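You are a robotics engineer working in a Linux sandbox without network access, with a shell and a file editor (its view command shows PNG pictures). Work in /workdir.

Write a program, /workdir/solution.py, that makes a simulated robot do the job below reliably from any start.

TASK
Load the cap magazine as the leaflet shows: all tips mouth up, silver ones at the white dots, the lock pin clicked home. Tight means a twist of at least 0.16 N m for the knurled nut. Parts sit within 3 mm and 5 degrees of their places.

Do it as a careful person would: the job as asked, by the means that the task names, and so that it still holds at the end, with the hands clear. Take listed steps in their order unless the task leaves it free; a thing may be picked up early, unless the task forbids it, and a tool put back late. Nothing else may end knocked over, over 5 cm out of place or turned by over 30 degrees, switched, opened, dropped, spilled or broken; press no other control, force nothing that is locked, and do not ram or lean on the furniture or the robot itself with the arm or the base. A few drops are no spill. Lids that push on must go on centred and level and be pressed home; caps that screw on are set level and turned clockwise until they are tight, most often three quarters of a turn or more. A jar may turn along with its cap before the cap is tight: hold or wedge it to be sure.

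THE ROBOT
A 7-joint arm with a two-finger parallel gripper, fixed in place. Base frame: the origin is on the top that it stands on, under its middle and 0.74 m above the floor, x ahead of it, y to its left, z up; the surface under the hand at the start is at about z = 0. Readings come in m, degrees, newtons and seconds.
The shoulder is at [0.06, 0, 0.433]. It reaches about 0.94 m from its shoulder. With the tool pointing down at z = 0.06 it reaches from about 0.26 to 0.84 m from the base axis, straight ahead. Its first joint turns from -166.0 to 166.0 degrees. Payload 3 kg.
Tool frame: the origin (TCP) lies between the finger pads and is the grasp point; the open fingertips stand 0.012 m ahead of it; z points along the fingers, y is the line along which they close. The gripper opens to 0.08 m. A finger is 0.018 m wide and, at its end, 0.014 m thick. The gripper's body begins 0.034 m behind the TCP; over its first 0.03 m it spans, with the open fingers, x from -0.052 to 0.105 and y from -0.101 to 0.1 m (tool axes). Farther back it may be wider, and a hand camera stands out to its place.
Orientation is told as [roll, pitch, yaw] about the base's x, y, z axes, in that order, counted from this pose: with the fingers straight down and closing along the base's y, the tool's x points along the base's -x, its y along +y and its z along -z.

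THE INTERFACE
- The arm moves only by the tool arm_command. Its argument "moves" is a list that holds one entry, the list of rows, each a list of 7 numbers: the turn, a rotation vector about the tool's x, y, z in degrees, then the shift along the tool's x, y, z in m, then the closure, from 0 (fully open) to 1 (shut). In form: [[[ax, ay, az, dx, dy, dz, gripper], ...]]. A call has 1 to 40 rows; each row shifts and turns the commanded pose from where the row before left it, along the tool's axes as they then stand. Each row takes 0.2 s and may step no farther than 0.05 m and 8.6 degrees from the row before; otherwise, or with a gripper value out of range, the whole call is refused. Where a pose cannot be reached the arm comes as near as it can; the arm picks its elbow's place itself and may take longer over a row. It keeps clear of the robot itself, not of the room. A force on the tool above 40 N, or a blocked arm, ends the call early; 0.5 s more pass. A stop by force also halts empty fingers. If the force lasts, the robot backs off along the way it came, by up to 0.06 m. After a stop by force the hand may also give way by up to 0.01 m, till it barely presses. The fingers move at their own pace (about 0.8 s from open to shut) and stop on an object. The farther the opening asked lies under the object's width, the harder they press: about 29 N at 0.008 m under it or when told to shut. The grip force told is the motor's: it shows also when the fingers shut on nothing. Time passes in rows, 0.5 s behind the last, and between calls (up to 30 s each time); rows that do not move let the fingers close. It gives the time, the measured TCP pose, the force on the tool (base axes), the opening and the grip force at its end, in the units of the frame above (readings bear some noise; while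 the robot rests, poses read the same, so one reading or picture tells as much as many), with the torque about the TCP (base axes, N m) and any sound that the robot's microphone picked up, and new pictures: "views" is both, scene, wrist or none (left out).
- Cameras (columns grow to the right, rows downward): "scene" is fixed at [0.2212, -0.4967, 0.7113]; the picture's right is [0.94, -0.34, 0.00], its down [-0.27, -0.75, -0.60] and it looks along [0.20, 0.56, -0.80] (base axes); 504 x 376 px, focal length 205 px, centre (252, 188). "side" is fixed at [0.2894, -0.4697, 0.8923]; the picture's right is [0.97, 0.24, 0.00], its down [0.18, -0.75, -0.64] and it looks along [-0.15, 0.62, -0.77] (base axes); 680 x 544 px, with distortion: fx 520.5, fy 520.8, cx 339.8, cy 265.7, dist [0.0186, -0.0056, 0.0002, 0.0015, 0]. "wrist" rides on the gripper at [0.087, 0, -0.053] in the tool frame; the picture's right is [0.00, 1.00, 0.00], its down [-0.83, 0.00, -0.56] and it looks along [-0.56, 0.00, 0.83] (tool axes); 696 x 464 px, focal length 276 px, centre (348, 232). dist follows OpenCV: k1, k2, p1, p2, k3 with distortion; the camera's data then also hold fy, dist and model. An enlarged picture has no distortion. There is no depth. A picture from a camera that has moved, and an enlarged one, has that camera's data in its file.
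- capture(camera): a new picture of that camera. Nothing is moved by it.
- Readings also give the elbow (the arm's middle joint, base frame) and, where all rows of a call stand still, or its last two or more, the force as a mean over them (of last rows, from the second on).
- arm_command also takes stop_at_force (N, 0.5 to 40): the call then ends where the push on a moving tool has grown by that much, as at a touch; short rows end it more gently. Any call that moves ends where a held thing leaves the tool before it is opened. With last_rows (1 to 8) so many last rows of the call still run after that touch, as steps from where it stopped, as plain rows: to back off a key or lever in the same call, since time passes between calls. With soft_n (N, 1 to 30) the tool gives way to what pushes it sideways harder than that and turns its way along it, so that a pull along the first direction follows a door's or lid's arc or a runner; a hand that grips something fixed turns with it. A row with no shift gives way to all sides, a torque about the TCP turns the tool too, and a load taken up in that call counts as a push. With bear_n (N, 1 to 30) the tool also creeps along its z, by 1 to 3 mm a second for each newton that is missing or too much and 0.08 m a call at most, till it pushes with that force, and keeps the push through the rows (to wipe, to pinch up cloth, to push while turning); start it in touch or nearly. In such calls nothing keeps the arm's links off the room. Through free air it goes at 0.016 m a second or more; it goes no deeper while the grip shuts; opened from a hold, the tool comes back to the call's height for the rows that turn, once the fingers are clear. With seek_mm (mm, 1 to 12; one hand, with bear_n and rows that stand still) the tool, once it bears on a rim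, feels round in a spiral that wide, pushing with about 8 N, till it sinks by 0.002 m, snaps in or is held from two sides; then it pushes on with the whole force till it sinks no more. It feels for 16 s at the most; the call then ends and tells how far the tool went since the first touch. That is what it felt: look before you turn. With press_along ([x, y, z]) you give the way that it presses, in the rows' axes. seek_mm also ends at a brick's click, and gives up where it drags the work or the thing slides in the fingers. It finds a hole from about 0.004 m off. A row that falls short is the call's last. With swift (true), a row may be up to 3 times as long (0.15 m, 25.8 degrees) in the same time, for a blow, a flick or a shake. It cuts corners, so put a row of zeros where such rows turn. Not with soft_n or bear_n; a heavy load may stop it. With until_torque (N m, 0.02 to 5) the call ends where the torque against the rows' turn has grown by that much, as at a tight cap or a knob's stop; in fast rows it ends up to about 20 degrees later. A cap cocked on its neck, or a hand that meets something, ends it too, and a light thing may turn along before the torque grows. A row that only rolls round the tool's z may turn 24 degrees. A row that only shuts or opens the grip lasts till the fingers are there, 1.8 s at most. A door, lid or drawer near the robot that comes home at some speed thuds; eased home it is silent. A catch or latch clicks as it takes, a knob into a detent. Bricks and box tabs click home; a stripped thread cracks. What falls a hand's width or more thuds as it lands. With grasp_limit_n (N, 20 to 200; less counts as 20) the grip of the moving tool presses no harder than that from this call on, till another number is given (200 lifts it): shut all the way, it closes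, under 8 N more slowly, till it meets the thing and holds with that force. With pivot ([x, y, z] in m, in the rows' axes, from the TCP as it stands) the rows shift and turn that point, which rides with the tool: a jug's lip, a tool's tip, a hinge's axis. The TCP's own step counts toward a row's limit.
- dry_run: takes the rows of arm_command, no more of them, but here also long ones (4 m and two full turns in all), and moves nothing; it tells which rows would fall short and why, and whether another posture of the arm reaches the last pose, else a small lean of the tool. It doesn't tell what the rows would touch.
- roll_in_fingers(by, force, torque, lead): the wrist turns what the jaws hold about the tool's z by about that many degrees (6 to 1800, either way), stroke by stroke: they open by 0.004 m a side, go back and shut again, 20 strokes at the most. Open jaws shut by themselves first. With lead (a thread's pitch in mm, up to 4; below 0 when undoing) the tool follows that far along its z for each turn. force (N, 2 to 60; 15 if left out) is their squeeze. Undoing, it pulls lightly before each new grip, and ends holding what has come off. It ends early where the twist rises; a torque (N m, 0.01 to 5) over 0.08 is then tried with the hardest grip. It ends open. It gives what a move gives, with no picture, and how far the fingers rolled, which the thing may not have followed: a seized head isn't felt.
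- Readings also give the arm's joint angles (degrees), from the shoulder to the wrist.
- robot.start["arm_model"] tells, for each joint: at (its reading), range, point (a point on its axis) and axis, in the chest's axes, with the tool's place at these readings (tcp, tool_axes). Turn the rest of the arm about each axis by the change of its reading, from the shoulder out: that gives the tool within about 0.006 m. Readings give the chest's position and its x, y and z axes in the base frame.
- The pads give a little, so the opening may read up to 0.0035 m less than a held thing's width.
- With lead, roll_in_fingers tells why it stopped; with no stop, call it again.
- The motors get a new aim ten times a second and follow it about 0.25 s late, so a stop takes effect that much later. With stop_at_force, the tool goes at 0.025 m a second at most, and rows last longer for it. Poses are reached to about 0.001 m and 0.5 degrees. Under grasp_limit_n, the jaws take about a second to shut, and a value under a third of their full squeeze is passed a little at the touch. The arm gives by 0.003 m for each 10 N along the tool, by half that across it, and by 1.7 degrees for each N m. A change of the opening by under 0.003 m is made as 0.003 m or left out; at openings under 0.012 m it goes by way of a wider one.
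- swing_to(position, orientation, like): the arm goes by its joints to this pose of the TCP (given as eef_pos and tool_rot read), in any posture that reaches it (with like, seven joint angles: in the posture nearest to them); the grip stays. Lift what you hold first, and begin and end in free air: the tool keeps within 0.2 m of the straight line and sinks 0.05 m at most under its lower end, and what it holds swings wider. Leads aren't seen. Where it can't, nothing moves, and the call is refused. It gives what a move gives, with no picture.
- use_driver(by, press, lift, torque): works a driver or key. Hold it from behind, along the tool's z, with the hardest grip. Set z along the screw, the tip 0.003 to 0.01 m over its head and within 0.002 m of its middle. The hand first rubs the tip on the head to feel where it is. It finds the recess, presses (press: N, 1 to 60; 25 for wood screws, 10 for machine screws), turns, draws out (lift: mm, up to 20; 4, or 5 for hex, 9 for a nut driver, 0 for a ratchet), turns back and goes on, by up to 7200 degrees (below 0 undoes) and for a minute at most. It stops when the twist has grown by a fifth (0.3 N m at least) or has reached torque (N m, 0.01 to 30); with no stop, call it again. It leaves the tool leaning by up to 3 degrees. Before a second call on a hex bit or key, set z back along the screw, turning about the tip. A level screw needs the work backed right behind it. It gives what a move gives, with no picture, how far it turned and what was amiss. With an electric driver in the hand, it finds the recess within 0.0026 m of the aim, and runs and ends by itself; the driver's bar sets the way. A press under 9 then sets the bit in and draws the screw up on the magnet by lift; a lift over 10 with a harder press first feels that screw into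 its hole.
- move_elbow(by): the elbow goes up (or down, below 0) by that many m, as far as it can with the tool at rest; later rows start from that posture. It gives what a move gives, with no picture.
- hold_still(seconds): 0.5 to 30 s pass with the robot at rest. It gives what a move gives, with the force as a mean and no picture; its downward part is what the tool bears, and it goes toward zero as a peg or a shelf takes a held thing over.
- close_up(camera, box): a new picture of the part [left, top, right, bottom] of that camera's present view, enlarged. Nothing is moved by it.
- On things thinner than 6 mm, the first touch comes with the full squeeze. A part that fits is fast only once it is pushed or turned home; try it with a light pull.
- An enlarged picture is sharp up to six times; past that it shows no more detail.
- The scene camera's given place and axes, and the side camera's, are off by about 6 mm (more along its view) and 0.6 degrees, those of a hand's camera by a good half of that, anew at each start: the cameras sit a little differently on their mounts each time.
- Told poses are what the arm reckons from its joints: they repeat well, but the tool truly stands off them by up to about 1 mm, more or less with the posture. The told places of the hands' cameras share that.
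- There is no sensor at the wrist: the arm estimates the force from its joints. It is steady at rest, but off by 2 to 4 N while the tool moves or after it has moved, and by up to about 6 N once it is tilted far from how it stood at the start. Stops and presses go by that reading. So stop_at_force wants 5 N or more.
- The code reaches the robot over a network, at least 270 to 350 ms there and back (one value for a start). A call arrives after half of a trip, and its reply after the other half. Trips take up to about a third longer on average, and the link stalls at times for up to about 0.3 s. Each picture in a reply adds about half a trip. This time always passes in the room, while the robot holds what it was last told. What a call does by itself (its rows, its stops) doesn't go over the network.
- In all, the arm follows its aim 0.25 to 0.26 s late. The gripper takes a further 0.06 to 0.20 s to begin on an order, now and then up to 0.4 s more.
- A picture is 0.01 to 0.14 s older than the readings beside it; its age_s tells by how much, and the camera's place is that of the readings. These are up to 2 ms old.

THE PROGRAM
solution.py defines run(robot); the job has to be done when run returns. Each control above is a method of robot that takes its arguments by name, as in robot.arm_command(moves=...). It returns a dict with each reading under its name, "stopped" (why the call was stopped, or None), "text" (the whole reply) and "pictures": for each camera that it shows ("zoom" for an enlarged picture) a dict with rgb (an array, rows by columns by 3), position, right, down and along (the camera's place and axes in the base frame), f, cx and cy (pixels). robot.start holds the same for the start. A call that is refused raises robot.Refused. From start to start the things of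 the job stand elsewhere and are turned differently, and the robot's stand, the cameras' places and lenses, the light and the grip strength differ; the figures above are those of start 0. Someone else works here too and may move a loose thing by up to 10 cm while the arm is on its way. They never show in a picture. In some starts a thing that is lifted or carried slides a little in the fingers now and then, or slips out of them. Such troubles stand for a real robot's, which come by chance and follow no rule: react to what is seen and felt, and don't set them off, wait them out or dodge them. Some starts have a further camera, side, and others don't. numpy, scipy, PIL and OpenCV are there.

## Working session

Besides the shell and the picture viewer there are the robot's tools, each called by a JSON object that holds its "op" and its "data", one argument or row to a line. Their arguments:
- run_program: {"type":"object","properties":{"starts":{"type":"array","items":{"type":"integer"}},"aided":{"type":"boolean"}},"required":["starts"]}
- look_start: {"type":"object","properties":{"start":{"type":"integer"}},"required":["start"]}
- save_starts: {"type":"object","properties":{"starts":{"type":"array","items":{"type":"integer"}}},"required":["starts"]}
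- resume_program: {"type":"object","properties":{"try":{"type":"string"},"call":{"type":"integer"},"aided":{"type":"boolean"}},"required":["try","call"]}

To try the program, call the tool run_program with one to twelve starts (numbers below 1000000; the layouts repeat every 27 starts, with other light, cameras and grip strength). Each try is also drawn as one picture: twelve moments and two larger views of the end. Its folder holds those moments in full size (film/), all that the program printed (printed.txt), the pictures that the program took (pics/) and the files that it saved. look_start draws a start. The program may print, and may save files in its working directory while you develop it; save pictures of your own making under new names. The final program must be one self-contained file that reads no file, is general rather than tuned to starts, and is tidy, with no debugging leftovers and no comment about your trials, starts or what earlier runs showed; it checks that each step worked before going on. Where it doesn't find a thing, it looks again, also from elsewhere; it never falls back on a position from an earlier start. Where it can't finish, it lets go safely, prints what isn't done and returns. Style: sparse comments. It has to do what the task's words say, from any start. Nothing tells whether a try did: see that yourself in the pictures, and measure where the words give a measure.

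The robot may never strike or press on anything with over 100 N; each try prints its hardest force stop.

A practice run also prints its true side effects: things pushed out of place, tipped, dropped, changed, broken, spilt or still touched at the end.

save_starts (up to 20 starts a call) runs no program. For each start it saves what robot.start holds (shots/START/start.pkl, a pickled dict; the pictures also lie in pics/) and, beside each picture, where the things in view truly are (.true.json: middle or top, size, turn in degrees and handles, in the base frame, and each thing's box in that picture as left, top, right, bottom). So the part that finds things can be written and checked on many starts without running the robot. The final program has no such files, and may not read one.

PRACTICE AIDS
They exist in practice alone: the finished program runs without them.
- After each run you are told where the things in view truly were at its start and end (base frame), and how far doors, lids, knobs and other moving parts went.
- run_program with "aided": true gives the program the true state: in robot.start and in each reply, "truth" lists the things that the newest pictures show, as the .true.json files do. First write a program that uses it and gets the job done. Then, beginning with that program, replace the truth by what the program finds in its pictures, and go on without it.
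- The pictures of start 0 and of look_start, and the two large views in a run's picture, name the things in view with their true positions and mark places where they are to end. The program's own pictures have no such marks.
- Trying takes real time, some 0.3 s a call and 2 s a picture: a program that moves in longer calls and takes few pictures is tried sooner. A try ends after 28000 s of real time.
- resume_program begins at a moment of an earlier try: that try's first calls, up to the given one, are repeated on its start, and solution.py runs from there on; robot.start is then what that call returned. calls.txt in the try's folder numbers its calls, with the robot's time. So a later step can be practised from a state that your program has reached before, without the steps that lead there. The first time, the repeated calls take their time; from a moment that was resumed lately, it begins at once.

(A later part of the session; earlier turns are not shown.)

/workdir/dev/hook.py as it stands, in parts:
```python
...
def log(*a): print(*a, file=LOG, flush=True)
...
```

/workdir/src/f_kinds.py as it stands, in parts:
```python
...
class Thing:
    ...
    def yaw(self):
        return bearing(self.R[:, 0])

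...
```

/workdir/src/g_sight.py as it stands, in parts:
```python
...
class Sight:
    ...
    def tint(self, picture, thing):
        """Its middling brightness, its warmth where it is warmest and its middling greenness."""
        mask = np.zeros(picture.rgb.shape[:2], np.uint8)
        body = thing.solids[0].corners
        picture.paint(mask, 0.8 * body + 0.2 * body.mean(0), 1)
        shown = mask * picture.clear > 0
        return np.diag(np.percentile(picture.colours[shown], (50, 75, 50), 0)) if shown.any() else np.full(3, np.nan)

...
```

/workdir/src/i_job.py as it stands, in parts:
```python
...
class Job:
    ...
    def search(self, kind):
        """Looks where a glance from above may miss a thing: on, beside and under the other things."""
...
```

```bash
cd /workdir && cat src/d_picture.py src/e_shapes.py src/f_kinds.py
```

```text
# ---------------------------------------------------------------- pictures

class Camera:
    """The hand camera: where the robot believes it (at, axes, in the tool's axes), and its offset from there."""

    def __init__(self, first):
        self.f, self.size = first['f'], np.array(np.shape(first['rgb'])[1::-1])
        self.at, self.axes, self.offset = CAMERA_AT, CAMERA_AXES, np.zeros(6)


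class Picture:
    def __init__(self, data, camera, gap):
        self.rgb, self.camera, self.gap = np.asarray(data['rgb']), camera, gap
        self.size = np.array(self.rgb.shape[1::-1])
        self.f, self.middle = data['f'], np.array([data['cx'], data['cy']], float)
        u, _, v = np.linalg.svd(np.stack([data['right'], data['down'], data['along']], 1).astype(float))
        self.told_at, self.told_axes = np.array(data['position'], float), u @ v
        self.tool_R = self.told_axes @ camera.axes.T
        self.tool_p = self.told_at - self.tool_R @ camera.at

    @property
    def eye(self):
        return self.told_at + self.told_axes @ self.camera.offset[:3]

    @property
    def axes(self):
        return self.told_axes @ spin(self.camera.offset[3:])

    def project(self, P):
        d = (P - self.eye) @ self.axes
        return d[..., :2] / np.maximum(d[..., 2:], 1e-3) * self.f + self.middle

    def ground(self, uv, z):
        ray = np.concatenate([(uv - self.middle) / self.f, np.ones_like(uv[..., :1])], -1) @ self.axes.T
        return self.eye + ray * ((z - self.eye[2]) / np.minimum(ray[..., 2:], -0.05))

    def scale(self, p):
        """Pixels per metre at p."""
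        return self.f / length(p - self.eye)

    def sample(self, image, uv):
        flat = (np.clip(uv, -9, 9999).reshape(-1, uv.shape[-2], 2) - 0.5).astype(np.float32)
        return cv2.remap(image, flat, None, cv2.INTER_LINEAR).reshape(uv.shape[:-1] + image.shape[2:])

    def paint(self, mask, P, value):
        uv = self.project(P[(P - self.eye) @ self.axes[:, 2] > 0.005])
        if len(uv) > 2:
            cv2.fillConvexPoly(mask, cv2.convexHull(np.clip(uv, -2e4, 2e4).astype(np.int32)), value)

    @cached_property
    def clear(self):
        """1 where the fingers are not in the way."""
        mask = np.ones(self.rgb.shape[:2], np.float32)
        for side in (1, -1):
            for piece in FINGER_OUTLINES:
                self.paint(mask, place_points((piece + [0, self.gap / 2, 0]) * [1, side, 1], self.tool_p, self.tool_R), 0)
        return mask

    @cached_property
    def soft(self):
        return cv2.GaussianBlur(np.sqrt(self.rgb.astype(np.float32) / 255), (0, 0), 1.0)

    @cached_property
    def slopes(self):
        """The structure tensor (trace, difference, cross term) in units of the picture's grain."""
        gy, gx = np.gradient(self.soft, axis=(0, 1))
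        tensor = np.stack([(gx * gx + gy * gy).sum(2), (gx * gx - gy * gy).sum(2), 2 * (gx * gy).sum(2)], -1)
        return tensor / (9 * np.percentile(tensor[::3, ::3, 0], 35) + 0.003 ** 2)

    def directions(self, blur):
        """The doubled direction of edges, of length 1 where they are distinct."""
        tensor = cv2.GaussianBlur(self.slopes, (0, 0), max(blur / 2, 0.3))
        return cv2.GaussianBlur(tensor[..., 1:] / (tensor[..., :1] + 1), (0, 0), max(blur / 2, 0.3)) * self.clear[..., None]

    @cached_property
    def colours(self):
        """Brightness, warmth and greenness, as logarithms against the table's blue."""
        log = np.log(cv2.GaussianBlur(self.rgb, (0, 0), 0.8).astype(np.float32) + 10)
        r, g, b = np.moveaxis(log, 2, 0)
        blue = (b - r > 0.22) & (b - g > 0.06) & (g - r > 0.1) & (g > 4.1)
        if blue.mean() > 0.03:
            blue &= b - r > 0.75 * np.percentile((b - r)[blue], 70)
        r, g, b = np.moveaxis(log - (np.median(log[blue], 0) if blue.mean() > 0.02 else np.log([115, 160, 205])), 2, 0)
        return np.stack([(r + g + b) / 3, r - b, g - (r + b) / 2], -1).astype(np.float32)

    @cached_property
    def odd(self):
        """1 where something else than the table shows."""
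        coarse = np.clip(self.colours * 100 + 128, 0, 255).astype(np.uint8)
        local = self.colours - (cv2.medianBlur(coarse, 31).astype(np.float32) - 128) / 100
        bright, warm, green = np.moveaxis(self.colours, 2, 0)
        return ((abs(warm) > 0.22) | (abs(green) > 0.15) | (bright < -0.95)
                | (local[..., 1] > 0.1) | (local[..., 0] > 0.2) & (bright > -0.2)).astype(np.uint8)

    @cached_property
    def table(self):
        """The outline of the table top in the picture."""
        _, labels = cv2.connectedComponents(cv2.erode(1 - self.odd, np.ones((5, 5), np.uint8)))
        blue = np.bincount(labels.ravel(), ((abs(self.colours[..., 1]) < 0.12) & (abs(self.colours[..., 0]) < 0.4)).ravel())
        blue[0] = 0
        mask = (blue >= 0.2 * blue.max())[labels].astype(np.uint8)
        return np.vstack(cv2.findContours(mask, cv2.RETR_EXTERNAL, cv2.CHAIN_APPROX_NONE)[0])[:, 0]


# ---------------------------------------------------------------- matching edges

def ring(r, z, n, at=(0, 0), arc=(0, 360), face=1, hole=False):
    """Edge points in mm, each with its tangent and the normals of the two faces that meet there."""
    out = heading(arc[0] + (np.arange(n) + 0.5) * (arc[1] - arc[0]) / n)
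    up = np.tile(face * UP, (n, 1))
    return np.stack([np.array([*at, z]) + r * out, np.cross(UP, out), up, up if hole else out], 1)


def line(a, b, z, n):
    a, b = np.array([*a, z], float), np.array([*b, z], float)
    up = np.tile(UP, (n, 1))
    return np.stack([a + np.outer((np.arange(n) + 0.5) / n, b - a), np.tile(unit(b - a), (n, 1)), up, up], 1)


def rectangle(x, y, z, n, corner=0, at=0):
    return np.vstack([line((at + s * x, corner - y), (at + s * x, y - corner), z, n) for s in (1, -1)]
                     + [line((at + corner - x, s * y), (at + x - corner, s * y), z, n) for s in (1, -1)])


def dee(r, flat, z):
    a = np.degrees(np.arccos(flat / r))
    half = 0.85 * np.sqrt(r * r - flat * flat)
    return np.vstack([ring(r, z, 14, arc=(a + 5, 355 - a), hole=True), line((flat, -half), (flat, half), z, 6)])


class Shape:
    """The edges of a thing; profile lists (r, z) up its round side, which gives its silhouette."""

    def __init__(self, *outlines, profile=()):
        self.points, self.tangents, self.faces, self.walls = np.moveaxis(np.vstack(outlines), 1, 0)
        self.points = self.points / 1000
        stations = [(np.add(a, np.subtract(b, a) * (i + 0.5) / n), unit(np.array([b[1] - a[1], a[0] - b[0]], float)))
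                    for a, b, n in profile for i in range(n)]
        self.sides, self.normals = np.moveaxis(np.reshape(stations, (-1, 2, 2)), 1, 0)
        self.sides = self.sides / 1000

    def edges(self, p, R, eye):
        """The points and tangents that show from the eye, in the thing's own axes."""
        e = (eye - p) @ R
        view = e - self.points
        shown = ((view * self.faces).sum(1) > 0.1 * length(view)) | ((view * self.walls).sum(1) > 0.1 * length(view))
        P, T = [self.points[shown]], [self.tangents[shown]]
        (r, z), (nr, nz) = self.sides.T, self.normals.T
        cosine = (nr * r - nz * (e[2] - z)) / (nr * max(length(e[:2]), 1e-6))
        ok = abs(cosine) < 0.95
        for side in (1, -1):
            out = heading(bearing(e) + side * np.degrees(np.arccos(cosine[ok])))
            P.append(out * r[ok, None] + UP * z[ok, None])
            T.append(np.cross(out * nr[ok, None] + UP * nz[ok, None], unit(e - P[-1])))
        return np.vstack(P), np.vstack(T)


def edge_normals(picture, P, T):
    uv = picture.project(P)
    t = unit(picture.project(P + 1e-4 * T) - uv)
    return uv, np.stack([t[:, 1], -t[:, 0]], 1)


def edge_scores(picture, shape, centres, turns, step, pivot):
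    """For each turn, how well the edges fit (0 to 1) with the shape's pivot at each of the centres."""
    middle = centres.mean(0)
    field = picture.directions(min(0.7 * step * picture.scale(middle), 9))
    for R in turns:
        P, T = shape.edges(middle - R @ pivot, R, picture.eye)
        P, T = (P - pivot) @ R.T, T @ R.T
        uv, n = edge_normals(picture, middle + P, T)
        doubled = np.stack([n[:, 0] ** 2 - n[:, 1] ** 2, 2 * n[:, 0] * n[:, 1]], 1).astype(np.float32)
        found = picture.sample(field, picture.project(centres[:, None] + P)).reshape(len(centres), -1)
        yield found @ doubled.ravel() / max(picture.sample(picture.clear, uv[None]).sum(), 0.6 * len(P))


def match(picture, shape, centres, turns, step, pivot=np.zeros(3)):
    """The best of these turns and places for the shape's pivot: (score, p, R)."""
    scores = np.array(list(edge_scores(picture, shape, centres, turns, step, pivot)))
    i, k = np.unravel_index(scores.argmax(), scores.shape)
    return scores[i, k], centres[k] - turns[i] @ pivot, turns[i]


def match_in_space(pictures, kind, places, turns, step):
    """For each place of a kind's middle, its best score over all pictures and the turn that gives it."""
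    layer = step * 0.3 / kind.extent
    z = np.round(places[:, 2:] / layer) * layer
    streams, lookups = [], []
    for picture in pictures:
        cells, lookup = np.unique(np.round(picture.ground(picture.project(places), z) / step), axis=0, return_inverse=True)
        streams.append(edge_scores(picture, kind.shape, cells * step, turns, step, kind.middle))
        lookups.append(lookup.ravel())
    best, which = np.full(len(places), -1.0), np.zeros(len(places), int)
    for i, rows in enumerate(zip(*streams)):
        score = np.mean([row[lookup] for row, lookup in zip(rows, lookups)], 0)
        which[score > best] = i
        best = np.maximum(best, score)
    return best, turns[which]


def grid(middle, reach, step, axes=np.eye(3)[:2]):
    g = np.arange(-round(reach / step), round(reach / step) + 1) * step
    offsets = np.stack(np.meshgrid(g, g), -1).reshape(-1, 2)
    return middle + offsets[length(offsets) <= reach + step / 2] @ axes


class EdgePoints:
    """Where a picture shows the edges of a shape that stands about at (p, R)."""

    def __init__(self, picture, shape, p, R, reach):
        P, T = shape.edges(p, R, picture.eye)
        uv, n = edge_normals(picture, p + P @ R.T, T @ R.T)
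        self.picture, self.shape, self.scale = picture, shape, picture.scale(p)
        span = max(reach * self.scale, 2.0)
        s = np.linspace(-1, 1, 2 * int(min(2 * span, 25)) + 1)
        probes = uv[:, None] + n[:, None] * (s * span)[:, None]
        shown = picture.sample(picture.clear, probes).min(1) > 0.99
        trace, difference, cross = np.moveaxis(picture.sample(picture.slopes, probes), 2, 0)
        along = difference * (n[:, :1] ** 2 - n[:, 1:] ** 2) + cross * 2 * n[:, :1] * n[:, 1:]
        normal = [picture.sample(picture.soft, probes + k * n[:, None]) for k in (0.75, -0.75)]
        strength = length(normal[0] - normal[1])
        k, i = (strength * (1 - 0.3 * s * s)).argmax(1), np.arange(len(P))
        found = shown & (k > 0) & (k < len(s) - 1) & (along[i, k] > 0.5 * (trace[i, k] + 1))
        k, i = k[found], i[found]
        a, b, c = strength[i, k - 1], strength[i, k], strength[i, k + 1]
        offset = s[k] + np.clip(0.5 * (a - c) / np.minimum(a - 2 * b + c, -1e-9), -1, 1) * (s[1] - s[0])
        self.points, self.normals, self.uv = P[i], n[i], uv[i] + n[i] * offset[:, None] * span
        self.expected = max(shown.sum(), 0.5 * len(P), 1)

    def misses(self, p, R):
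        """In mm."""
        return ((self.picture.project(p + self.points @ R.T) - self.uv) * self.normals).sum(1) / self.scale * 1000

    def quality(self, p, R):
        share = (abs(self.misses(p, R)) < 0.25 + 600 / self.scale).sum() / self.expected
        return np.sqrt(share * max(match(self.picture, self.shape, p[None], [R], 0.0007)[0], 0))


def refine(pictures, shape, p, R, freedom, reaches):
    """Fits a pose that is free along the rows of freedom (shift, turn): (quality from 0 to 1, p, R)."""
    def pose(x):
        twist = x @ freedom
        return p + twist[:3], spin(twist[3:]) @ R

    def misses(x):
        return np.concatenate([e.misses(*pose(x)) for e in edges])

    x = np.zeros(len(freedom))
    for reach in reaches:
        edges = [EdgePoints(picture, shape, *pose(x), reach) for picture in pictures]
        slopes = np.stack([misses(x + d) - misses(x - d) for d in 0.05 * np.eye(len(x))], 1) / 0.1
        for _ in range(8):
            off = misses(x)
            weighted = slopes.T / (1 + (off / max(250 * reach, 0.15)) ** 2)
            x = x - np.linalg.solve(weighted @ slopes + 0.03 * np.eye(len(x)), weighted @ off + 0.03 * x)
    p, R = pose(x)
    return np.mean([e.quality(p, R) for e in edges]), p, R


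ANY_WAY = np.diag([0.002] * 3 + [0.03] * 3)
SLIDING, SHIFTING, PLANAR, LEVEL = ANY_WAY[:2], ANY_WAY[:3], ANY_WAY[[0, 1, 5]], ANY_WAY[[0, 1, 2, 5]]


# ---------------------------------------------------------------- the things

POCKETS = 18 + 36 * np.arange(10)
DOTTED = (18, 126, 162, 270)
POCKET_RING, POST_AT, MOUTH_AT = 0.047, 0.08, 0.0228
WHEEL_SEAT, COVER_SEAT, NUT_SEAT, PIN_SEAT, SHOULDER_TOP, STUD_TOP = 0.026, 0.051, 0.069, 0.055, 0.068, 0.0812


def holes(r, z, n, places):
    return np.vstack([ring(r, z, n, at, hole=True) for at in places])


UPRIGHT, LYING = turn(1, [0, 90])


class Kind:
    """rests: (axes, height of the origin) on a flat top; period: how it repeats about its axis, 0 if it is round."""

    def __init__(self, name, shape, solids, radius, period, rests=((UPRIGHT, 0),), middle=0.0):
        self.name, self.shape, self.solids, self.radius, self.period = name, shape, solids, radius, period
        self.rests, self.middle = rests, middle * UP
        self.corners = np.vstack([s.corners for s in solids])
        self.extent = length(self.corners - self.middle).max()


DRUM = Kind('drum', Shape(ring(67.8, 32, 48), ring(63.3, 32, 30, hole=True), ring(8.8, 50.5, 20, (80, 0)),
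                          holes(3, 50.5, 12, [(80, 0)]), rectangle(97.3, 77.3, 11.6, 9, 4)),
            [slab(0.0973, 0.0773, 0, 0.0116), column(0.068, 0, 0.032), column(0.008, 0, SHOULDER_TOP),
             column(0.004, 0, STUD_TOP), column(0.0088, 0, 0.0505, (POST_AT, 0)),
             *(column(0.007, 0, 0.018, (x, y)) for x in (-0.089, 0.089) for y in (-0.067, 0.067))], 0.068, 360, middle=0.032)
WHEEL = Kind('wheel', Shape(ring(60.3, 13.2, 30), holes(8.3, 13.2, 8, 47 * heading(POCKETS)[:, :2]),
                            holes(3.6, 13.3, 12, 31 * heading(DOTTED)[:, :2]), ring(14.9, 25, 12), dee(8.4, 5.5, 25)),
             [column(0.0605, 0, 0.0132), column(0.015, 0, 0.025)], 0.06, 360, middle=0.013)
COVER = Kind('cover', Shape(ring(14.9, 17.9, 24), dee(8.4, 5.5, 17.9), ring(64, 4, 40, arc=(22, 338)),
                            holes(4.05, 4, 12, [(80, 0)]), holes(7.1, 4, 12, [(0, 47)]),
                            line((62, 21.2), (85, 10.8), 4, 8), line((62, -21.2), (85, -10.8), 4, 8)),
             [column(0.064, 0, 0.004), slab(0.016, 0.014, 0, 0.004, (0.076, 0)), column(0.015, 0, 0.018)], 0.064, 360, middle=0.004)
COVER_RIM = np.vstack([0.064 * heading(np.arange(0, 360, 10)), COVER.solids[1].corners])
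NUT = Kind('nut', Shape(ring(15.1, 16, 30), holes(4.25, 16, 12, [(0, 0)]), ring(15.1, 5.9, 24, face=-1),
                        ring(8.9, 0, 16, face=-1, hole=True), profile=[((15.1, 6), (15.1, 15), 3)]),
           [column(0.015, 0, 0.016)], 0.015, 0, middle=0.011)
MOUTH = ring(7.75, 22.8, 24), holes(6.25, 22.8, 20, [(0, 0)])
TIP = Shape(*MOUTH, ring(5.5, 1.9, 14, face=-1, hole=True),
            profile=[((3, 0), (5.6, 2), 1), ((5.6, 2), (7.4, 4.5), 1), ((7.4, 4.5), (7.9, 8), 2), ((7.9, 8), (7.9, 21), 5)])
SILVER, COPPER = (Kind(f'{metal} tip', TIP, [column(0.008, 0, MOUTH_AT)], 0.008, 0, ((UPRIGHT, 0), (LYING, 0.008)), 0.013)
                  for metal in ('silver', 'copper'))
SUNK_TIP = Kind('tip', Shape(*MOUTH, profile=[((7.9, 14), (7.9, 21), 3)]),
                [column(0.008, 0.015, MOUTH_AT)], 0.008, 0, middle=0.019)
PIN = Kind('pin', Shape(ring(8, 0, 20, face=-1), ring(6.4, 19, 14), ring(1.6, -20, 6, face=-1),
                        profile=[((1.6, -20), (2.7, -16), 2), ((2.7, -16), (2.7, -1), 5), ((8, 1), (8, 16.5), 8),
                                 ((8, 17), (6.4, 19), 1)]),
           [column(0.008, 0, 0.019), column(0.003, -0.02, 0)], 0.008, 0, ((LYING, 0.008),), 0.009)
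SUNK_PIN = Kind('pin', Shape(ring(8, 0, 20, face=-1), ring(6.4, 19, 14), profile=[((8, 1), (8, 16.5), 8), ((8, 17), (6.4, 19), 1)]),
                [column(0.008, 0, 0.019)], 0.008, 0, middle=0.009)
HOLES = {'long block': [(x, y) for x in (-20, 20) for y in (-40, 0, 40)],
         'square block': [(x, y) for x in (-20, 20) for y in (-20, 20)]}
LONG_BLOCK = Kind('long block', Shape(rectangle(36, 57, 15, 14, 6), holes(8.6, 15, 8, HOLES['long block'])),
                  [slab(0.036, 0.057, 0, 0.015)], 0.038, 180, middle=0.015)
SQUARE_BLOCK = Kind('square block', Shape(rectangle(36, 36, 15, 12, 6), holes(8.6, 15, 8, HOLES['square block'])),
                    [slab(0.037, 0.037, 0, 0.015)], 0.038, 90, middle=0.015)
PIN_BLOCK = Kind('pin block', Shape(rectangle(20, 20, 21, 10, 5), holes(3.6, 21, 10, [(0, 0)])),
                 [slab(0.02, 0.02, 0, 0.021)], 0.022, 90, middle=0.021)
CLUTTER = Kind('something', None, [column(0.015, 0, 0.028)], 0.015, 0)
LEAFLET = Kind('leaflet', None, [Solid([(1, 0, 0), (-1, 0, 0), (0, -265, 156.5), (0, 265, 36.5), UP],
                                       [(x, *yz) for x in (-0.215, 0.215)
                                        for yz in ((-0.006, 0), (0.154, 0.272), (0.2, 0))])], 0.2, 360)
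BLOCKS = LONG_BLOCK, SQUARE_BLOCK, PIN_BLOCK
WANTED = {WHEEL: 1, SILVER: 4, COPPER: 6, COVER: 1, NUT: 1, PIN: 1}


class Thing:
    def __init__(self, kind, p, R):
        self.kind, self.p, self.R, self.slid = kind, p, R, False

    @property
    def middle(self):
        return self.p + self.R @ self.kind.middle

    @property
    def solids(self):
        return [s.placed(self.p, self.R) for s in self.kind.solids]

    @property
    def yaw(self):
        return bearing(self.R[:, 0])

    @property
    def in_a_hole(self):
        return self.kind.shape is TIP and self.R[2, 2] > 0.99 and self.p[2] > 0.002

    def moved(self, p, R):
        return Thing(self.kind, p + R @ self.p, R @ self.R)

    def seen_from(self, p, R):
        return Thing(self.kind, (self.p - p) @ R, R.T @ self.R)


class Room:
    """What is known to be where."""

    def __init__(self):
        self.furniture = [*STAND, TABLE]
        self.drum, self.fixed, self.loose = None, [], []
        self.table, self.unconfirmed = None, []

    def solids(self, *but):
        return self.furniture + [s for t in self.fixed + self.loose if t not in but for s in t.solids]

    def all(self, *kinds):
        return [t for t in self.loose if t.kind in kinds]

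    def seated(self, kind):
        return next((t for t in self.fixed if t.kind is kind), None)

    def floor(self, p, below, *but):
        """The height of the highest top at p that lies lower than below."""
        return max(s.high[2] for s in self.solids(*but)
                   if s is TABLE or (s.high[2] < below and s.distance(at_height(p, s.high[2] - 0.001)[None])[0] < 0))

    def on_drum(self, thing):
        return thing.middle[2] > 0.028 and apart(thing.middle, self.drum.p) < 0.075

    def misses_at(self, p, reach):
        """How often a thing that was believed near p was not found there from close by."""
        return sum(length(p - at) < reach for at in self.unconfirmed)

    def missing(self):
        return [k for k, n in WANTED.items() if sum(t.kind is k for t in self.fixed + self.loose) < n]
```

```bash
cd /workdir && cat src/h_plan.py; cat dev/hook.py
```

```text
# ---------------------------------------------------------------- choosing poses

WAYS_OUT = [0.035 * UP, 0.02 * UP] + [0.06 * h + z * UP for z in (0.035, 0.005) for h in heading(np.arange(0, 360, 45))]


class Approach:
    """A working pose of the tool; it is reached from posture by way of hover and above."""

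    def __init__(self, p, R, gap, above, hover, posture, cost):
        self.p, self.R, self.gap, self.above, self.hover, self.posture, self.cost = p, R, gap, above, hover, posture, cost


def approaches(solids, near, p, R, costs, gap, rise=0.0, load=None, margin=0.004):
    """The tool poses at which hand and arm keep clear, best first. load: the points of what is held there."""
    fingers = finger_points(gap)
    heights = np.linspace(0, rise, 4 if rise else 1)
    finger_room = np.min([clearance(place_points(fingers, p + h * UP, R), solids, beneath=False) for h in heights], 0)
    hand_room = np.min([clearance(place_points(HAND, p + h * UP, R), solids) for h in heights]
                       + [clearance(place_points(CAMERA_BODY, p, R), STAND) - 0.009], 0)
    costs = costs + 5000 * np.maximum(0.007 - finger_room, 0) + 1500 * np.maximum(0.018 - hand_room, 0)
    queue = [(costs[i], i, None) for i in np.nonzero((finger_room > 0.3 * margin) & (hand_room > margin))[0]]
    heapq.heapify(queue)
    while queue:
        cost, i, found = heapq.heappop(queue)
        if found is None:
            q, effort = best_posture(p[i], R[i], solids, near)
            if q is not None:
                heapq.heappush(queue, (cost + effort, i, q))
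        elif isinstance(found, Approach):
            yield found
        else:
            above, way, posture = p[i] + rise * UP, 0 * UP, found
            if rise:
                way, posture = way_out(solids, found, above, R[i], np.vstack([fingers, HAND]), None if load is None else load + rise * UP)
            if posture is not None:
                cost += 200 * length(way[:2])
                heapq.heappush(queue, (cost, i, Approach(p[i], R[i], gap, above, above + way, posture, cost)))


def way_out(solids, q, p, R, points, load):
    points = place_points(points, p, R)
    if load is not None:
        points = np.vstack([points, load])
    at_first = clearance(points[None], solids)[0]
    ends = np.array(WAYS_OUT)[:, None]
    room = np.min([clearance(points + share * ends, solids) + 0.008 * (1 - share) for share in (0.25, 0.5, 0.75, 1)], 0)
    ease = np.minimum(np.minimum(room, 0.012), clearance(points + ends, STAND) / 3)
    for k in np.argsort(-ease, kind='stable')[:4]:
        if room[k] > max(min(at_first - 0.001, 0.008), 0.002):
            posture = best_posture(p + WAYS_OUT[k], R, solids, q, 0.6)[0]
            if posture is not None and abs(posture - q).max() < 45:
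                return WAYS_OUT[k], posture
    return 0 * UP, None


def viewpoints(target, distance, yaw):
    """Tool poses that see the target in the middle of the part of the picture that the fingers leave free."""
    options = list(itertools.product(leans(12, 24, 36), range(-180, 180, 20)))
    R = np.array([L @ attitude(yaw + offset, 22) for L, offset in options])
    p = np.array([target + distance * L[:, 2] for L, _ in options]) - R @ CAMERA_AT
    return p, R, np.array([angle_between(L[:, 2], UP) + 0.4 * abs(offset) for L, offset in options])


def view_room(eyes, target, solids):
    """How far the line of sight from each eye keeps from the solids."""
    return clearance(target + (eyes - target)[:, None] * np.linspace(0.2, 1, 25)[:, None], solids)


# Heights along a thing's axis: where the pads go when it stands and when it lies, and the top that lies under them.
GRIPS = {WHEEL: (0.02, 0, 0.0132), COVER: (0.012, 0, 0.004), NUT: (0.0142, 0.011, 0), SILVER: (0.0235, 0.019, 0),
         COPPER: (0.0235, 0.019, 0), PIN: (0.0125, 0.0125, 0), **dict.fromkeys(BLOCKS, (0.009, 0, 0))}
WIDTHS = {WHEEL: 0.03, COVER: 0.03, NUT: 0.03, SILVER: 0.016, COPPER: 0.016, PIN: 0.016,
          LONG_BLOCK: 0.072, SQUARE_BLOCK: 0.073, PIN_BLOCK: 0.04}


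def finger_depth(R):
    """How far the fingers reach below the tool's origin."""
    return -(R[..., 2, :] @ finger_points(0.016).T).min(-1)


def by_its_ends(held):
    return abs(held.R[1, 2]) > 0.7


def grip_width(held):
    return np.ptp(held.kind.corners[:, 2]) if by_its_ends(held) else WIDTHS[held.kind]


def gripped(thing, p, R):
    """The thing in the tool's axes, once the pads have drawn it to the middle and turned it square."""
    held = thing.seen_from(p, R)
    axis = held.R[:, 2]
    level = held.kind.corners[:, 2]
    pivot = held.p + axis * ((level.min() + level.max()) / 2 if by_its_ends(held) else (PAD - held.p) @ axis)
    squared = swivel(axis, axis * ([0, 1, 0] if by_its_ends(held) else [1, 0, 1]))
    axes = squared @ held.R
    if not held.kind.period:
        x = UP if by_its_ends(held) else np.cross([0, 1, 0], axes[:, 2])
        axes = np.stack([x, np.cross(axes[:, 2], x), axes[:, 2]], 1)
    return Thing(held.kind, pivot * [1, 0, 1] + squared @ (held.p - pivot), axes)


def serves(held):
    """The nut has to be held level; the pin as it was taken, and so that the camera sees its shaft."""
    if held.kind is NUT:
        return angle_between(held.R[:, 2], -UP) < 8
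    return not by_its_ends(held) and (held.kind is not PIN or (end_on(held) < 0.6 and not held.slid))


def least_pitch(held):
    """How near to upright the hand can turn a held thing close over the table."""
    return angle_between(attitude(0, np.arange(-30, 49, 6)) @ held.R[:, 2], UP).min()


def combinations(*choices):
    return np.reshape(np.meshgrid(*choices), (len(choices), -1))


class Planner:
    def __init__(self, arm, room):
        self.arm, self.room, self.refused = arm, room, []

    def dislike(self, p, R):
        return sum((length(p - at) < 0.03) * (30 * (off < 18) + 1000 * (off < 3))
                   for at, axes in self.refused for off in [rotation_between(R, axes)])

    def grips(self, thing):
        """The ways to grip a thing, best first; closer quarters are tried when the roomy ones have run out."""
        def by_cost(*streams):
            return heapq.merge(*streams, key=lambda grip: grip.cost)

        any_tilt = np.arange(-38, 62, 3)
        if thing.kind in BLOCKS:
            roomy, close = self.standing_grips(thing, thing.yaw + np.arange(90, 450, thing.kind.period), any_tilt), ()
        elif abs(thing.R[2, 2]) > 0.5:
            roomy = self.standing_grips(thing, np.arange(0, 360, 10), (0, 12, -12, 24, -24, -29, 35, -33, 42, 47, 51, 55, 58))
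            close = (self.standing_grips(thing, np.arange(yaw, yaw + 40, 5), any_tilt, True) for yaw in range(0, 360, 40))
        else:
            tilts = 0, 15, -15, 28, -28, 36, 41, 46, 51
            roomy = by_cost(*(self.lying_grips(thing, ends, tilts, (0, 0.005, -0.005)) for ends in (False, True)))
            close = (self.lying_grips(thing, ends, any_tilt, aside, True)
                     for ends in (False, True) for aside in (0, 0.005, -0.005, 0.009, -0.009))
        yield from itertools.takewhile(lambda grip: grip.cost < 1000, roomy)
        yield from by_cost(*close)

    def standing_grips(self, thing, yaws, tilts, close=False):
        level, _, deck = GRIPS[thing.kind]
        side = np.sign(thing.R[2, 2])
        axis = side * thing.R[:, 2]
        yaw, tilt, higher = combinations(yaws, tilts, (0, 1))
        R = attitude(yaw, tilt)
        level = (level if side > 0 else -0.004) + higher * 0.0001 * abs(tilt)
        if deck:
            level = np.maximum(level, side * deck + 0.002 + finger_depth(R) + R[:, 2] @ PAD)
        R = swivel(UP, axis) @ R
        costs = 1.2 * abs(tilt) + 10 * (tilt != 0) + 15 * higher + 150 * abs(R[:, 2, 1])
        return self.pinches(thing, thing.p + level[:, None] * axis, R, costs, WIDTHS[thing.kind], close)

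    def lying_grips(self, thing, by_ends, tilts, asides, close=False):
        axis, ends = thing.R[:, 2], thing.kind.corners[:, 2]
        skews = np.arange(-56, 57, 8) if close and by_ends else (0, 7, -7, 14, -14, 24, -24)
        side, skew, tilt, aside = combinations((0, 180), skews, tilts, asides)
        yaw = bearing(axis) + side + skew + 90 * by_ends
        level, width = ((ends.min() + ends.max()) / 2, np.ptp(ends)) if by_ends else (GRIPS[thing.kind][1], WIDTHS[thing.kind])
        costs = 1.5 * np.minimum(abs(tilt), 2 * abs(tilt - 46)) + 3 * abs(skew) + 6000 * abs(aside) + 90 * by_ends
        return self.pinches(thing, thing.p + level * axis + aside[:, None] * heading(yaw), attitude(yaw, tilt), costs, width, close)

    def pinches(self, thing, pads, R, costs, width, close):
        """In close quarters the margins shrink, and a lying thing may be taken by its upper part and lifted less."""
        play, margin = (0.0075, 0.002) if close else (0.014, 0.004)
        p, rise = pads - R @ PAD, 0.03
        floor = self.room.floor(thing.middle, thing.middle[2] + 0.004, thing)
        p[:, 2] = np.maximum(p[:, 2], floor + 0.002 + finger_depth(R))
        if close and abs(thing.R[2, 2]) < 0.5:
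            higher = np.clip(floor + margin + 0.0005 - p[:, 2] - (R[:, 2] @ HAND.T).min(1), 0, 0.007)
            p, rise, costs = p + higher[:, None] * UP, 0.018, costs + 10000 * higher
        return approaches(self.room.solids(thing), self.arm.q, p, R, costs + self.dislike(p, R) + 100 * close,
                          min(width + play, FULL_GAP), rise, np.vstack([s.corners for s in thing.solids]), margin)

    def grip_without(self, part, gone, instead=()):
        """The best grip on a part if some things were gone, or None."""
        loose = self.room.loose
        self.room.loose = [t for t in loose if t not in gone] + list(instead)
        grip = next(self.grips(part), None)
        self.room.loose = loose
        return grip

    def nudges(self, block, part):
        """The short slides of a block that let the hand get at a part, best first: (grip, shift)."""
        group = [t for t in self.room.loose if t is block or t.in_a_hole and apart(t.p, block.p) < 0.05]
        body = place_points(shell(1000 * block.kind.corners.min(0) + 2 * UP, 1000 * block.kind.corners.max(0), 8), block.p, block.R)
        others, grips, found = self.room.solids(*group), list(itertools.islice(self.grips(block), 12)), []
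        for shift in 0.04 * heading(np.arange(0, 360, 30)):
            grip = next((g for g in grips if any(approaches(others, g.posture, g.p + [shift], g.R[None], np.zeros(1), g.gap, 0.03))), None)
            if grip and clearance(body + [[shift]], others, beneath=False)[0] > 0.004:
                freed = self.grip_without(part, group, [t.moved(shift, UPRIGHT) for t in group])
                found += [(grip.cost + freed.cost, grip, shift)] if freed else []
        return [f[1:] for f in sorted(found, key=lambda f: f[0])]

    def rolls(self, tip):
        """The straight ways along which a tip could roll to where the hand gets at it, best first."""
        across = unit(tip.p * [1, 1, 0] if abs(tip.R[2, 2]) > 0.5 else np.cross(tip.R[:, 2], UP))
        gone, found = [tip, *self.room.all(COVER)], []
        for side in (1, -1):
            for shift in np.outer(side * np.arange(0.02, 0.2, 0.02), across):
                moved = tip.moved(shift, UPRIGHT)
                if clearance(moved.solids[0].corners[None], self.room.solids(*gone), beneath=False)[0] < 0:
                    break
                grip = self.grip_without(moved, gone)
                if grip and grip.cost < 250:
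                    found.append(shift + 0.01 * side * across)
                    break
        return sorted(found, key=length)

    def stroke(self, cover, tip, shift):
        """How to lay the held cover on a tip so that drawing it rolls the tip as far as may be: (approach, shift of the tip)."""
        solids, top = self.room.solids(tip, *self.room.all(COVER)), at_height(tip.middle, tip.solids[0].high[2] - 0.0015)
        tilt, rim = np.degrees(np.arctan2(cover.R[0, 2], -cover.R[2, 2])), place_points(COVER_RIM, cover.p, cover.R)
        for gain in np.minimum([0.04, 0.025, 0.015, 0.008, 0.004, 0.002], length(shift))[:, None] * unit(shift):
            offsets = grid(0 * UP, 0.06, 0.003)
            offsets = offsets[length(offsets + gain) < 0.061]
            yaw, k = combinations(bearing(top) + np.arange(-30, 31, 15), range(len(offsets)))
            R, offsets = attitude(yaw, tilt - 4), offsets[k.astype(int)]
            lever = (offsets * heading(yaw)).sum(1)
            p = top + offsets + np.outer(np.tan(np.radians(4)) * lever, UP) - R @ cover.p
            room = np.min([clearance(place_points(points, p + share * gain, R), near) - margin for share in (0, 1, 2)
                           for points, near, margin in ((rim, solids, 0), (HAND, solids, 0.002), (CAMERA_BODY, STAND, 0.012))], 0)
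            ok = (room > 0.002) & (np.minimum(lever, lever + heading(yaw) @ gain) > 0.02)
            costs = 1000 * length(offsets + gain / 2) + abs(yaw - bearing(top)) - 5000 * np.minimum(room, 0.008)
            for way in approaches(solids, self.arm.q, p[ok], R[ok], costs[ok], 0.038, 0.01) if ok.any() else ():
                return way, gain
        return None, 0 * UP

    def tool_for(self, held, goal, spins):
        """The tool poses that put a held thing at its goal, and by how much the fingers keep it above that."""
        R = goal.R @ turn(2, spins) @ held.R.T
        p = goal.p - R @ held.p
        short = 0 * spins
        if held.kind.shape is TIP or goal.p[2] < WHEEL_SEAT - 0.001:
            floor = self.room.floor(goal.middle, goal.middle[2] + 0.004)
            short = np.maximum(floor + (0.003 if floor else 0.0012) + finger_depth(R) - p[:, 2], 0)
        return p + short[:, None] * UP, R, short

    def puts(self, held, goal, near):
        """The ways to bring a held thing to its goal, best first."""
        p, R, short = self.tool_for(held, goal, np.zeros(1) if held.kind.period else np.arange(0, 360, 10))
        on_shaft = apart(goal.p, self.room.drum.p) < 0.01
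        rise = STUD_TOP + 0.008 - goal.p[2] if on_shaft else 0.036
        load = np.vstack([s.corners for s in goal.solids])
        ok = short < short.min() + 0.002
        return approaches(self.room.solids(), near, p[ok], R[ok], self.dislike(p[ok], R[ok]) + 2000 * short[ok],
                          grip_width(held) + 0.008, rise, load)

    def transfer(self, thing, goal):
        """The best grip with which a thing can be brought to its goal in one go: (cost, grip)."""
        best, known = (np.inf, None), {}
        for grip in itertools.islice(self.grips(thing), 150):
            if grip.cost > best[0] - 8:
                break
            held = gripped(thing, grip.p, grip.R)
            key = tuple(held.R.round(2).ravel())
            if key not in known:
                known[key] = next(self.puts(held, goal, grip.posture), None) if serves(held) else None
            if known[key]:
                best = min(best, (grip.cost + known[key].cost + 60 * max(end_on(held) - 0.6, 0), grip), key=lambda b: b[0])
        return best

    def righting(self, thing):
        """A grip with which a thing can be laid from its head onto its side, or stood upright; None if there is no good one."""
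        wanted = max(angle_between(thing.R[:, 2], UP) - 72, 18)
        grips = itertools.takewhile(lambda grip: grip.cost < 220, self.grips(thing))
        return next((grip for grip in grips if least_pitch(gripped(thing, grip.p, grip.R)) < wanted), None)

    def free_spots(self, kind):
        """Free places on the table within easy reach, the nearest first."""
        spots = grid(at_height(self.room.drum.p, 0), 0.5, 0.025)
        inside = np.array([cv2.pointPolygonTest(self.room.table, (x, y), True) for x, y, _ in spots.tolist()])
        spots = spots[(inside > 0.1) & (abs(apart(spots, SHOULDER) - 0.5) < 0.2)]
        solids = [s for s in self.room.solids() if s is not TABLE]
        room = np.min([clearance((spots + z * UP)[:, None], solids, cap=0.2) for z in (0.003, 0.08)], 0) - kind.extent
        cost = apart(spots, self.arm.p) + abs(apart(spots, SHOULDER) - 0.47) + 8 * np.maximum(0.1 - room, 0)
        chosen = []
        for k in np.argsort(cost):
            if room[k] > 0.02 and all(apart(spots[k], c) > 0.08 for c in chosen):
                chosen.append(spots[k])
        return chosen[:8]

    def parking(self, held, rests, goal):
        """Where to put a held thing down, if possible so that it can be brought to the goal from there: (thing, put)."""
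        options = (Thing(held.kind, spot + height * UP, turn(2, yaw) @ axes)
                   for spot in self.free_spots(held.kind) for axes, height in rests
                   for yaw in (range(0, 360, 20) if held.kind.period or axes is not UPRIGHT else (0,)))
        best = (np.inf, None, None)
        for tried, thing in enumerate(options):
            put = next(self.puts(held, thing, self.arm.q), None)
            if put and put.cost < best[0]:
                onward = min(self.transfer(thing, goal)[0], 400) if goal else 0
                best = min(best, (put.cost + onward, thing, put), key=lambda b: b[0])
            if best[0] < 70 + 3 * tried:
                break
        return best[1:]


import pickle, time
np.set_printoptions(precision=4, suppress=True, linewidth=170)
CAP = [1900]; LOG = open('log.txt', 'w'); T0 = time.time(); TRUTH = {}; SAVE = [True]; DRY = ['']
def log(*a): print(*a, file=LOG, flush=True)
def mm(p): return str((np.array(p) * 1000).round(1).tolist())
_take = Arm.take
def take(self, reply):
    _take(self, reply); self.n = getattr(self, 'n', -1) + 1; self.t = reply['time_s']; self.F = reply['wrist_force']
    if 'truth' in reply: self.truth = reply['truth']
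    extra = [l for l in self.text.split('\n') if l.split(':')[0] not in ('time_s','eef_pos','tool_rot','wrist_force','mean force','wrist_torque','finger_gap','grasp_force','joint angles','elbow','chest position','chest axes','stops so far','truth',"joints allow a turn about the tool's z of") and 'picture' not in l and l.strip()]
    if extra: log(f'  [{self.n}] t{self.t}', mm(self.p), 'F', self.F, 'gap', round(self.gap * 1000, 1), ' | '.join(extra).replace("the commanded pose now lies on the row's line, as far along as the tool got", '').replace('the force on the tool changed by as much as was asked', 'FORCE')[:400])
Arm.take = take
_reaches = Arm.reaches
def reaches(self, way):
    r = _reaches(self, way); self.n += 1
    if not r: log('  dry run refuses', DRY[0][-200:])
    return r
Arm.reaches = reaches
_picture = Sight.picture
class Overtime(BaseException): pass
def picture(self, p=None, radius=None):
    if time.time() - T0 > CAP[0]: raise Overtime
    pic = _picture(self, p, radius); self.arm.n += 1; pic.n = self.arm.n; pic.truth = TRUTH.get('last')
    if SAVE[0]:
        ok, png = cv2.imencode('.jpg', pic.rgb[..., ::-1], [cv2.IMWRITE_JPEG_QUALITY, 97, cv2.IMWRITE_JPEG_SAMPLING_FACTOR, cv2.IMWRITE_JPEG_SAMPLING_FACTOR_444])
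        with open('shots.pkl', 'ab') as f:
            pickle.dump(dict(n=pic.n, jpg=png, f=pic.f, cx=pic.middle[0], cy=pic.middle[1], position=pic.told_at, right=pic.told_axes[:, 0], down=pic.told_axes[:, 1], along=pic.told_axes[:, 2],
                             arm_p=self.arm.p, arm_R=self.arm.R, gap=pic.gap, camera=dict(self.camera.__dict__), truth=pic.truth, at=p, radius=radius), f)
    return pic
Sight.picture = picture
def nearest(pic, thing):
    if not pic.truth: return ''
    t = min(pic.truth, key=lambda t: apart(np.array(t['centre']), thing.middle))
    return f"| {t['name']} d{apart(np.array(t['centre']), thing.middle) * 1000:.1f} yaw{t['yaw']} tilt{t['tilt']} z{t['foot_top_z'][0]}"
_fit = Sight.fit
def fit(self, pic, kind, around, reach, axes=UPRIGHT, *a, **k):
    q, t = _fit(self, pic, kind, around, reach, axes, *a, **k)
    up = abs(t.R[2, 2]) > 0.5
    log(f'  fit[{pic.n}] {kind.name} pitch{angle_between(t.R[:, 2], UP):.0f} q{q:.2f}', mm(t.p), f'yaw{t.yaw if up else bearing(t.R[:, 2]):.1f} tint', self.tint(pic, t).round(2), nearest(pic, t))
    return q, t
Sight.fit = fit
def traced(cls, name, show=lambda r: ''):
    f = getattr(cls, name)
    def g(self, *a, **k):
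        arm = self.arm if hasattr(self, 'arm') else self
        log(f'{name}[{arm.n}] t{arm.t} real{time.time() - T0:.0f}', *[x.kind.name + mm(x.p) if isinstance(x, Thing) else x.name if isinstance(x, Kind) else mm(x) if isinstance(x, np.ndarray) and x.shape == (3,) else round(x, 4) if isinstance(x, float) else '' for x in a])
        try: r = f(self, *a, **k)
        except Trouble as e: log(f'  TROUBLE in {name}[{arm.n}]: {e}'); raise
        s = show(r)
        if s: log('  ->', s)
        return r
    setattr(cls, name, g)
traced(Sight, 'identify', lambda t: t.kind.name if t else 'nothing')
traced(Sight, 'find_leaflet', lambda r: f'{r[0]:.2f} {mm(r[1].p + r[1].R[:, 1] * 0.0965)} {r[1].yaw:.1f}')
traced(Sight, 'find_wall', lambda s: f'{s.corners[0]} {bearing(s.normals[0]):.1f} {-s.offsets[2]:.3f}')
traced(Sight, 'calibrate', lambda r: f'views {r} q {np.round(QUAL[-14:], 2)}')
for n in ('scan',): traced(Sight, n)
for n in ('look_round', 'calibrate', 'install', 'take', 'set_down', 'let_go', 'inspect', 'straighten', 'tighten', 'take_stock', 'study', 'search', 'withdraw', 'make_room', 'grasp', 'fish'): traced(Job, n)
traced(Sight, 'locate', lambda t: f'{t.kind.name} {mm(t.p)} axis {t.R[:, 2].round(2)} q {np.round(QUAL[-22:], 2)}' if t else f'NOTHING q {np.round(QUAL[-16:], 2)}')
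traced(Sight, 'nut_height', lambda h: f'{h} q{QUAL[-1]:.2f}')
traced(Arm, 'roll', str); traced(Arm, 'holds_twist', str)
traced(Job, 'sink', lambda r: str(r))
traced(Sight, 'seated', lambda t: (mm(t.p) + f' yaw{t.yaw:.1f}' if t else 'NOT SEEN') + f' q{QUAL[-1]:.2f}')
traced(Sight, 'drift', lambda d: mm(d) + f' q{QUAL[-1]:.2f}')
_survey = Job.survey
def survey(job):
    first = not hasattr(job, 'surveyed'); job.surveyed = 1; log(f'survey[{job.arm.n}] real{time.time() - T0:.0f}'); _survey(job)
    log('  missing', [k.name for k in job.room.missing()], 'loose', len(job.room.loose), 'offset', (job.sight.camera.offset * [1000, 1000, 1000, 57.3, 57.3, 57.3]).round(2), 'at', mm(job.sight.camera.at))
    if first and len(job.room.fixed) < 3: pickle.dump(dict(wall=job.room.furniture[-1].__dict__, table=job.room.table, things=[(t.kind.name, t.p, t.R) for t in job.room.fixed + job.room.loose], mount=job.sight.camera.offset), open('room.pkl', 'wb'))
Job.survey = survey
_hold = Sight.hold
def hold(self, held):
    seen = _hold(self, held)
    log(f'  hold[{self.arm.n}] {held.kind.name}', 'NOT MADE OUT' if not seen else f'moved {mm(seen.middle - held.middle)} turned {np.degrees(Rotation.from_matrix(seen.R @ held.R.T).as_rotvec()).round(1)} now {mm(seen.middle)} q{QUAL[-2]:.2f}/{QUAL[-1]:.2f}', 'gap', round(self.arm.gap * 1000, 1))
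    return seen
Sight.hold = hold
QUAL = []; _refine = refine
def refine(*a):
    r = _refine(*a); QUAL.append(r[0]); return r
_come = Job.come_above
def come_above(job, a, *m):
    log(f'  come[{job.arm.n}] to', mm(a.p), f'yaw{bearing(a.R[:, 1]) - 90:.0f} tilt{np.degrees(np.arcsin(a.R[2, 0])):.0f} cost{a.cost:.0f} way', mm(a.hover - a.above), 'q', a.posture.round())
    try: return _come(job, a, *m)
    finally:
        if abs(job.arm.q - a.posture).max() > 15: log('  posture is', job.arm.q)
Job.come_above = come_above
_swing = Arm.swing
def swing(arm, q, splits=2):
    if splits < 2: log('  swing split', splits)
    return _swing(arm, q, splits)
Arm.swing = swing

class Spy:
    def __init__(self, robot): self.r = robot
    def __getattr__(self, name):
        f = getattr(self.r, name)
        if name not in ('capture', 'close_up', 'swing_to', 'dry_run'): return f
        def g(**k):
            try: reply = f(**k)
            except self.r.Refused as e: log('  REFUSED', name, str(e)[:150]); raise
            TRUTH['last'] = reply.get('truth'); DRY[0] = reply['text'] if name == 'dry_run' else ''; return reply
        return g
_init = Arm.__init__
Arm.__init__ = lambda self, robot: _init(self, Spy(robot))

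_run = run
def run(robot):
    try: _run(robot)
    except Overtime: print('OVERTIME')
    finally: log('END real', round(time.time() - T0))
```

```bash
cd /workdir && python3 - <<'E'
import glob,re
rows=[]
for f in sorted(glob.glob('runs/05[0-9]_*/log.txt')+glob.glob('runs/06*_*/log.txt')):
    L=open(f).read().split('\n')
    for i,l in enumerate(L):
        if l.startswith('drift[') and 'cover' in l:
            blk=L[i:i+4]
            fit=[b for b in blk if 'fit[' in b]; res=[b for b in blk if '->' in b]
            if fit and res:
                m=re.search(r'q([\d.]+) .*? yaw(-?[\d.]+) tint.*?\| (.*?) d([\d.]+) yaw(-?[\d.]+)',fit[0])
                if m:
                    q2=float(re.search(r'q([\d.]+)',res[0])[1])
                    rows.append((q2,float(m[1]),(float(m[2])-float(m[5])+45)%90-45,m[3],f.split('/')[1],res[0].strip()))
rows.sort()
for r in rows[:45]: print(r)
print(len(rows))
import numpy as np
e=np.array([abs(r[2]) for r in rows]); q=np.array([r[0] for r in rows])
for lo,hi in ((0,.48),(.48,.55),(.55,.6),(.6,.7),(.7,1)):
    s=(q>=lo)&(q<hi); print(lo,hi,s.sum(), np.percentile(e[s],[50,90,100]).round(2) if s.any() else '')
E
```

```text
(0.22, 0.23, -1.6999999999999886, 'pocket wheel', '061_start138', '-> [0.0, 0.0, 0.0] q0.22')
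(0.28, 0.25, -4.400000000000006, 'pocket wheel', '061_start135', '-> [0.0, 0.0, 0.0] q0.28')
(0.29, 0.3, -3.799999999999997, 'pocket wheel', '053_start113', '-> [0.0, 0.0, 0.0] q0.29')
(0.31, 0.29, -1.0999999999999943, 'pocket wheel', '060_start123', '-> [0.0, 0.0, 0.0] q0.31')
(0.33, 0.27, -1.7000000000000028, 'pocket wheel', '060_start121', '-> [0.0, 0.0, 0.0] q0.33')
(0.35, 0.29, 0.5999999999999943, 'pocket wheel', '053_start108', '-> [0.0, 0.0, 0.0] q0.35')
(0.35, 0.31, -4.0, 'pocket wheel', '061_start141', '-> [0.0, 0.0, 0.0] q0.35')
(0.36, 0.24, 1.0, 'pocket wheel', '060_start127', '-> [0.0, 0.0, 0.0] q0.36')
(0.36, 0.27, 1.4000000000000057, 'pocket wheel', '061_start139', '-> [0.0, 0.0, 0.0] q0.36')
(0.36, 0.29, 2.0999999999999943, 'pocket wheel', '061_start137', '-> [0.0, 0.0, 0.0] q0.36')
(0.37, 0.23, 0.0, 'pocket wheel', '061_start132', '-> [0.0, 0.0, 0.0] q0.37')
(0.37, 0.28, 16.80000000000001, 'knurled nut', '053_start109', '-> [0.0, 0.0, 0.0] q0.37')
(0.37, 0.33, -1.5, 'pocket wheel', '061_start143', '-> [0.0, 0.0, 0.0] q0.37')
(0.38, 0.28, 0.8000000000000114, 'pocket wheel', '061_start133', '-> [0.0, 0.0, 0.0] q0.38')
(0.4, 0.27, 1.7000000000000028, 'pocket wheel', '053_start117', '-> [0.0, 0.0, 0.0] q0.40')
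(0.41, 0.32, -0.4000000000000057, 'pocket wheel', '051_start83', '-> [0.0, 0.0, 0.0] q0.41')
(0.42, 0.34, 2.1999999999999886, 'pocket wheel', '053_start118', '-> [0.0, 0.0, 0.0] q0.42')
(0.43, 0.3, -1.6000000000000014, 'pocket wheel', '060_start131', '-> [0.0, 0.0, 0.0] q0.43')
(0.44, 0.31, 2.5999999999999943, 'pocket wheel', '053_start114', '-> [0.0, 0.0, 0.0] q0.44')
(0.45, 0.45, 2.8000000000000114, 'pocket wheel', '060_start125', '-> [0.0, 0.0, 0.0] q0.45')
(0.45, 0.46, 6.099999999999994, 'pocket wheel', '053_start110', '-> [0.0, 0.0, 0.0] q0.45')
(0.46, 0.34, 0.9000000000000057, 'pocket wheel', '053_start115', '-> [0.0, 0.0, 0.0] q0.46')
(0.47, 0.37, 1.4000000000000057, 'pocket wheel', '057_start116', '-> [0.0, 0.0, 0.0] q0.47')
(0.49, 0.4, 1.4000000000000057, 'pocket wheel', '061_start135', '-> [0.2, -0.1, 0.2] q0.49')
(0.53, 0.51, 1.2000000000000028, 'pocket wheel', '061_start137', '-> [-0.4, 0.3, 0.6] q0.53')
(0.54, 0.54, -0.09999999999999432, 'pocket wheel', '053_start110', '-> [0.0, -0.2, 0.3] q0.54')
(0.55, 0.54, 0.0, 'pocket wheel', '060_start125', '-> [-0.2, 0.1, 0.3] q0.55')
(0.56, 0.56, -1.4000000000000057, 'pocket wheel', '053_start113', '-> [-0.6, -0.3, 0.5] q0.56')
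(0.57, 0.55, 0.09999999999999432, 'pocket wheel', '060_start122', '-> [-0.4, 0.3, 0.4] q0.57')
(0.57, 0.57, 0.7000000000000028, 'pocket wheel', '060_start126', '-> [0.2, 0.7, 0.4] q0.57')
(0.58, 0.57, -2.299999999999997, 'pocket wheel', '061_start135', '-> [0.5, 0.0, 0.4] q0.58')
(0.58, 0.57, -1.7999999999999972, 'pocket wheel', '061_start135', '-> [-0.6, 0.5, 0.3] q0.58')
(0.59, 0.57, 0.7000000000000028, 'pocket wheel', '060_start124', '-> [1.3, -0.2, 0.5] q0.59')
(0.59, 0.58, -0.19999999999998863, 'pocket wheel', '061_start136', '-> [0.4, 0.4, 0.2] q0.59')
(0.59, 0.6, -0.09999999999999432, 'pocket wheel', '053_start109', '-> [-0.2, 0.7, 0.2] q0.59')
(0.6, 0.55, 0.19999999999998863, 'pocket wheel', '060_start122', '-> [0.1, 0.6, 0.3] q0.60')
(0.6, 0.59, 1.0, 'pocket wheel', '053_start117', '-> [-0.3, 0.5, -0.0] q0.60')
(0.61, 0.45, 14.400000000000006, 'knurled nut', '060_start129', '-> [0.5, 0.2, 0.1] q0.61')
(0.61, 0.6, 0.29999999999999716, 'pocket wheel', '051_start83', '-> [-0.6, -0.0, 0.3] q0.61')
(0.61, 0.61, 0.4000000000000057, 'pocket wheel', '060_start126', '-> [0.5, 0.4, 0.1] q0.61')
(0.62, 0.58, 0.0, 'pocket wheel', '053_start110', '-> [-0.1, 0.1, 0.5] q0.62')
(0.62, 0.6, -1.8999999999999986, 'pocket wheel', '060_start131', '-> [0.3, 0.1, 0.4] q0.62')
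(0.62, 0.62, -1.9000000000000057, 'pocket wheel', '061_start138', '-> [-0.6, 0.1, 0.6] q0.62')
(0.62, 0.62, -1.2999999999999972, 'pocket wheel', '060_start120', '-> [-0.5, 0.2, 0.3] q0.62')
(0.62, 0.62, -0.9000000000000057, 'pocket wheel', '061_start140', '-> [-0.0, -0.1, 0.1] q0.62')
110
0 0.48 23 [ 1.7   4.32 16.8 ]
0.48 0.55 3 [1.2  1.36 1.4 ]
0.55 0.6 9 [0.7 1.9 2.3]
0.6 0.7 39 [ 0.9   2.04 18.9 ]
0.7 1 36 [ 1.1  19.85 28.2 ]
```

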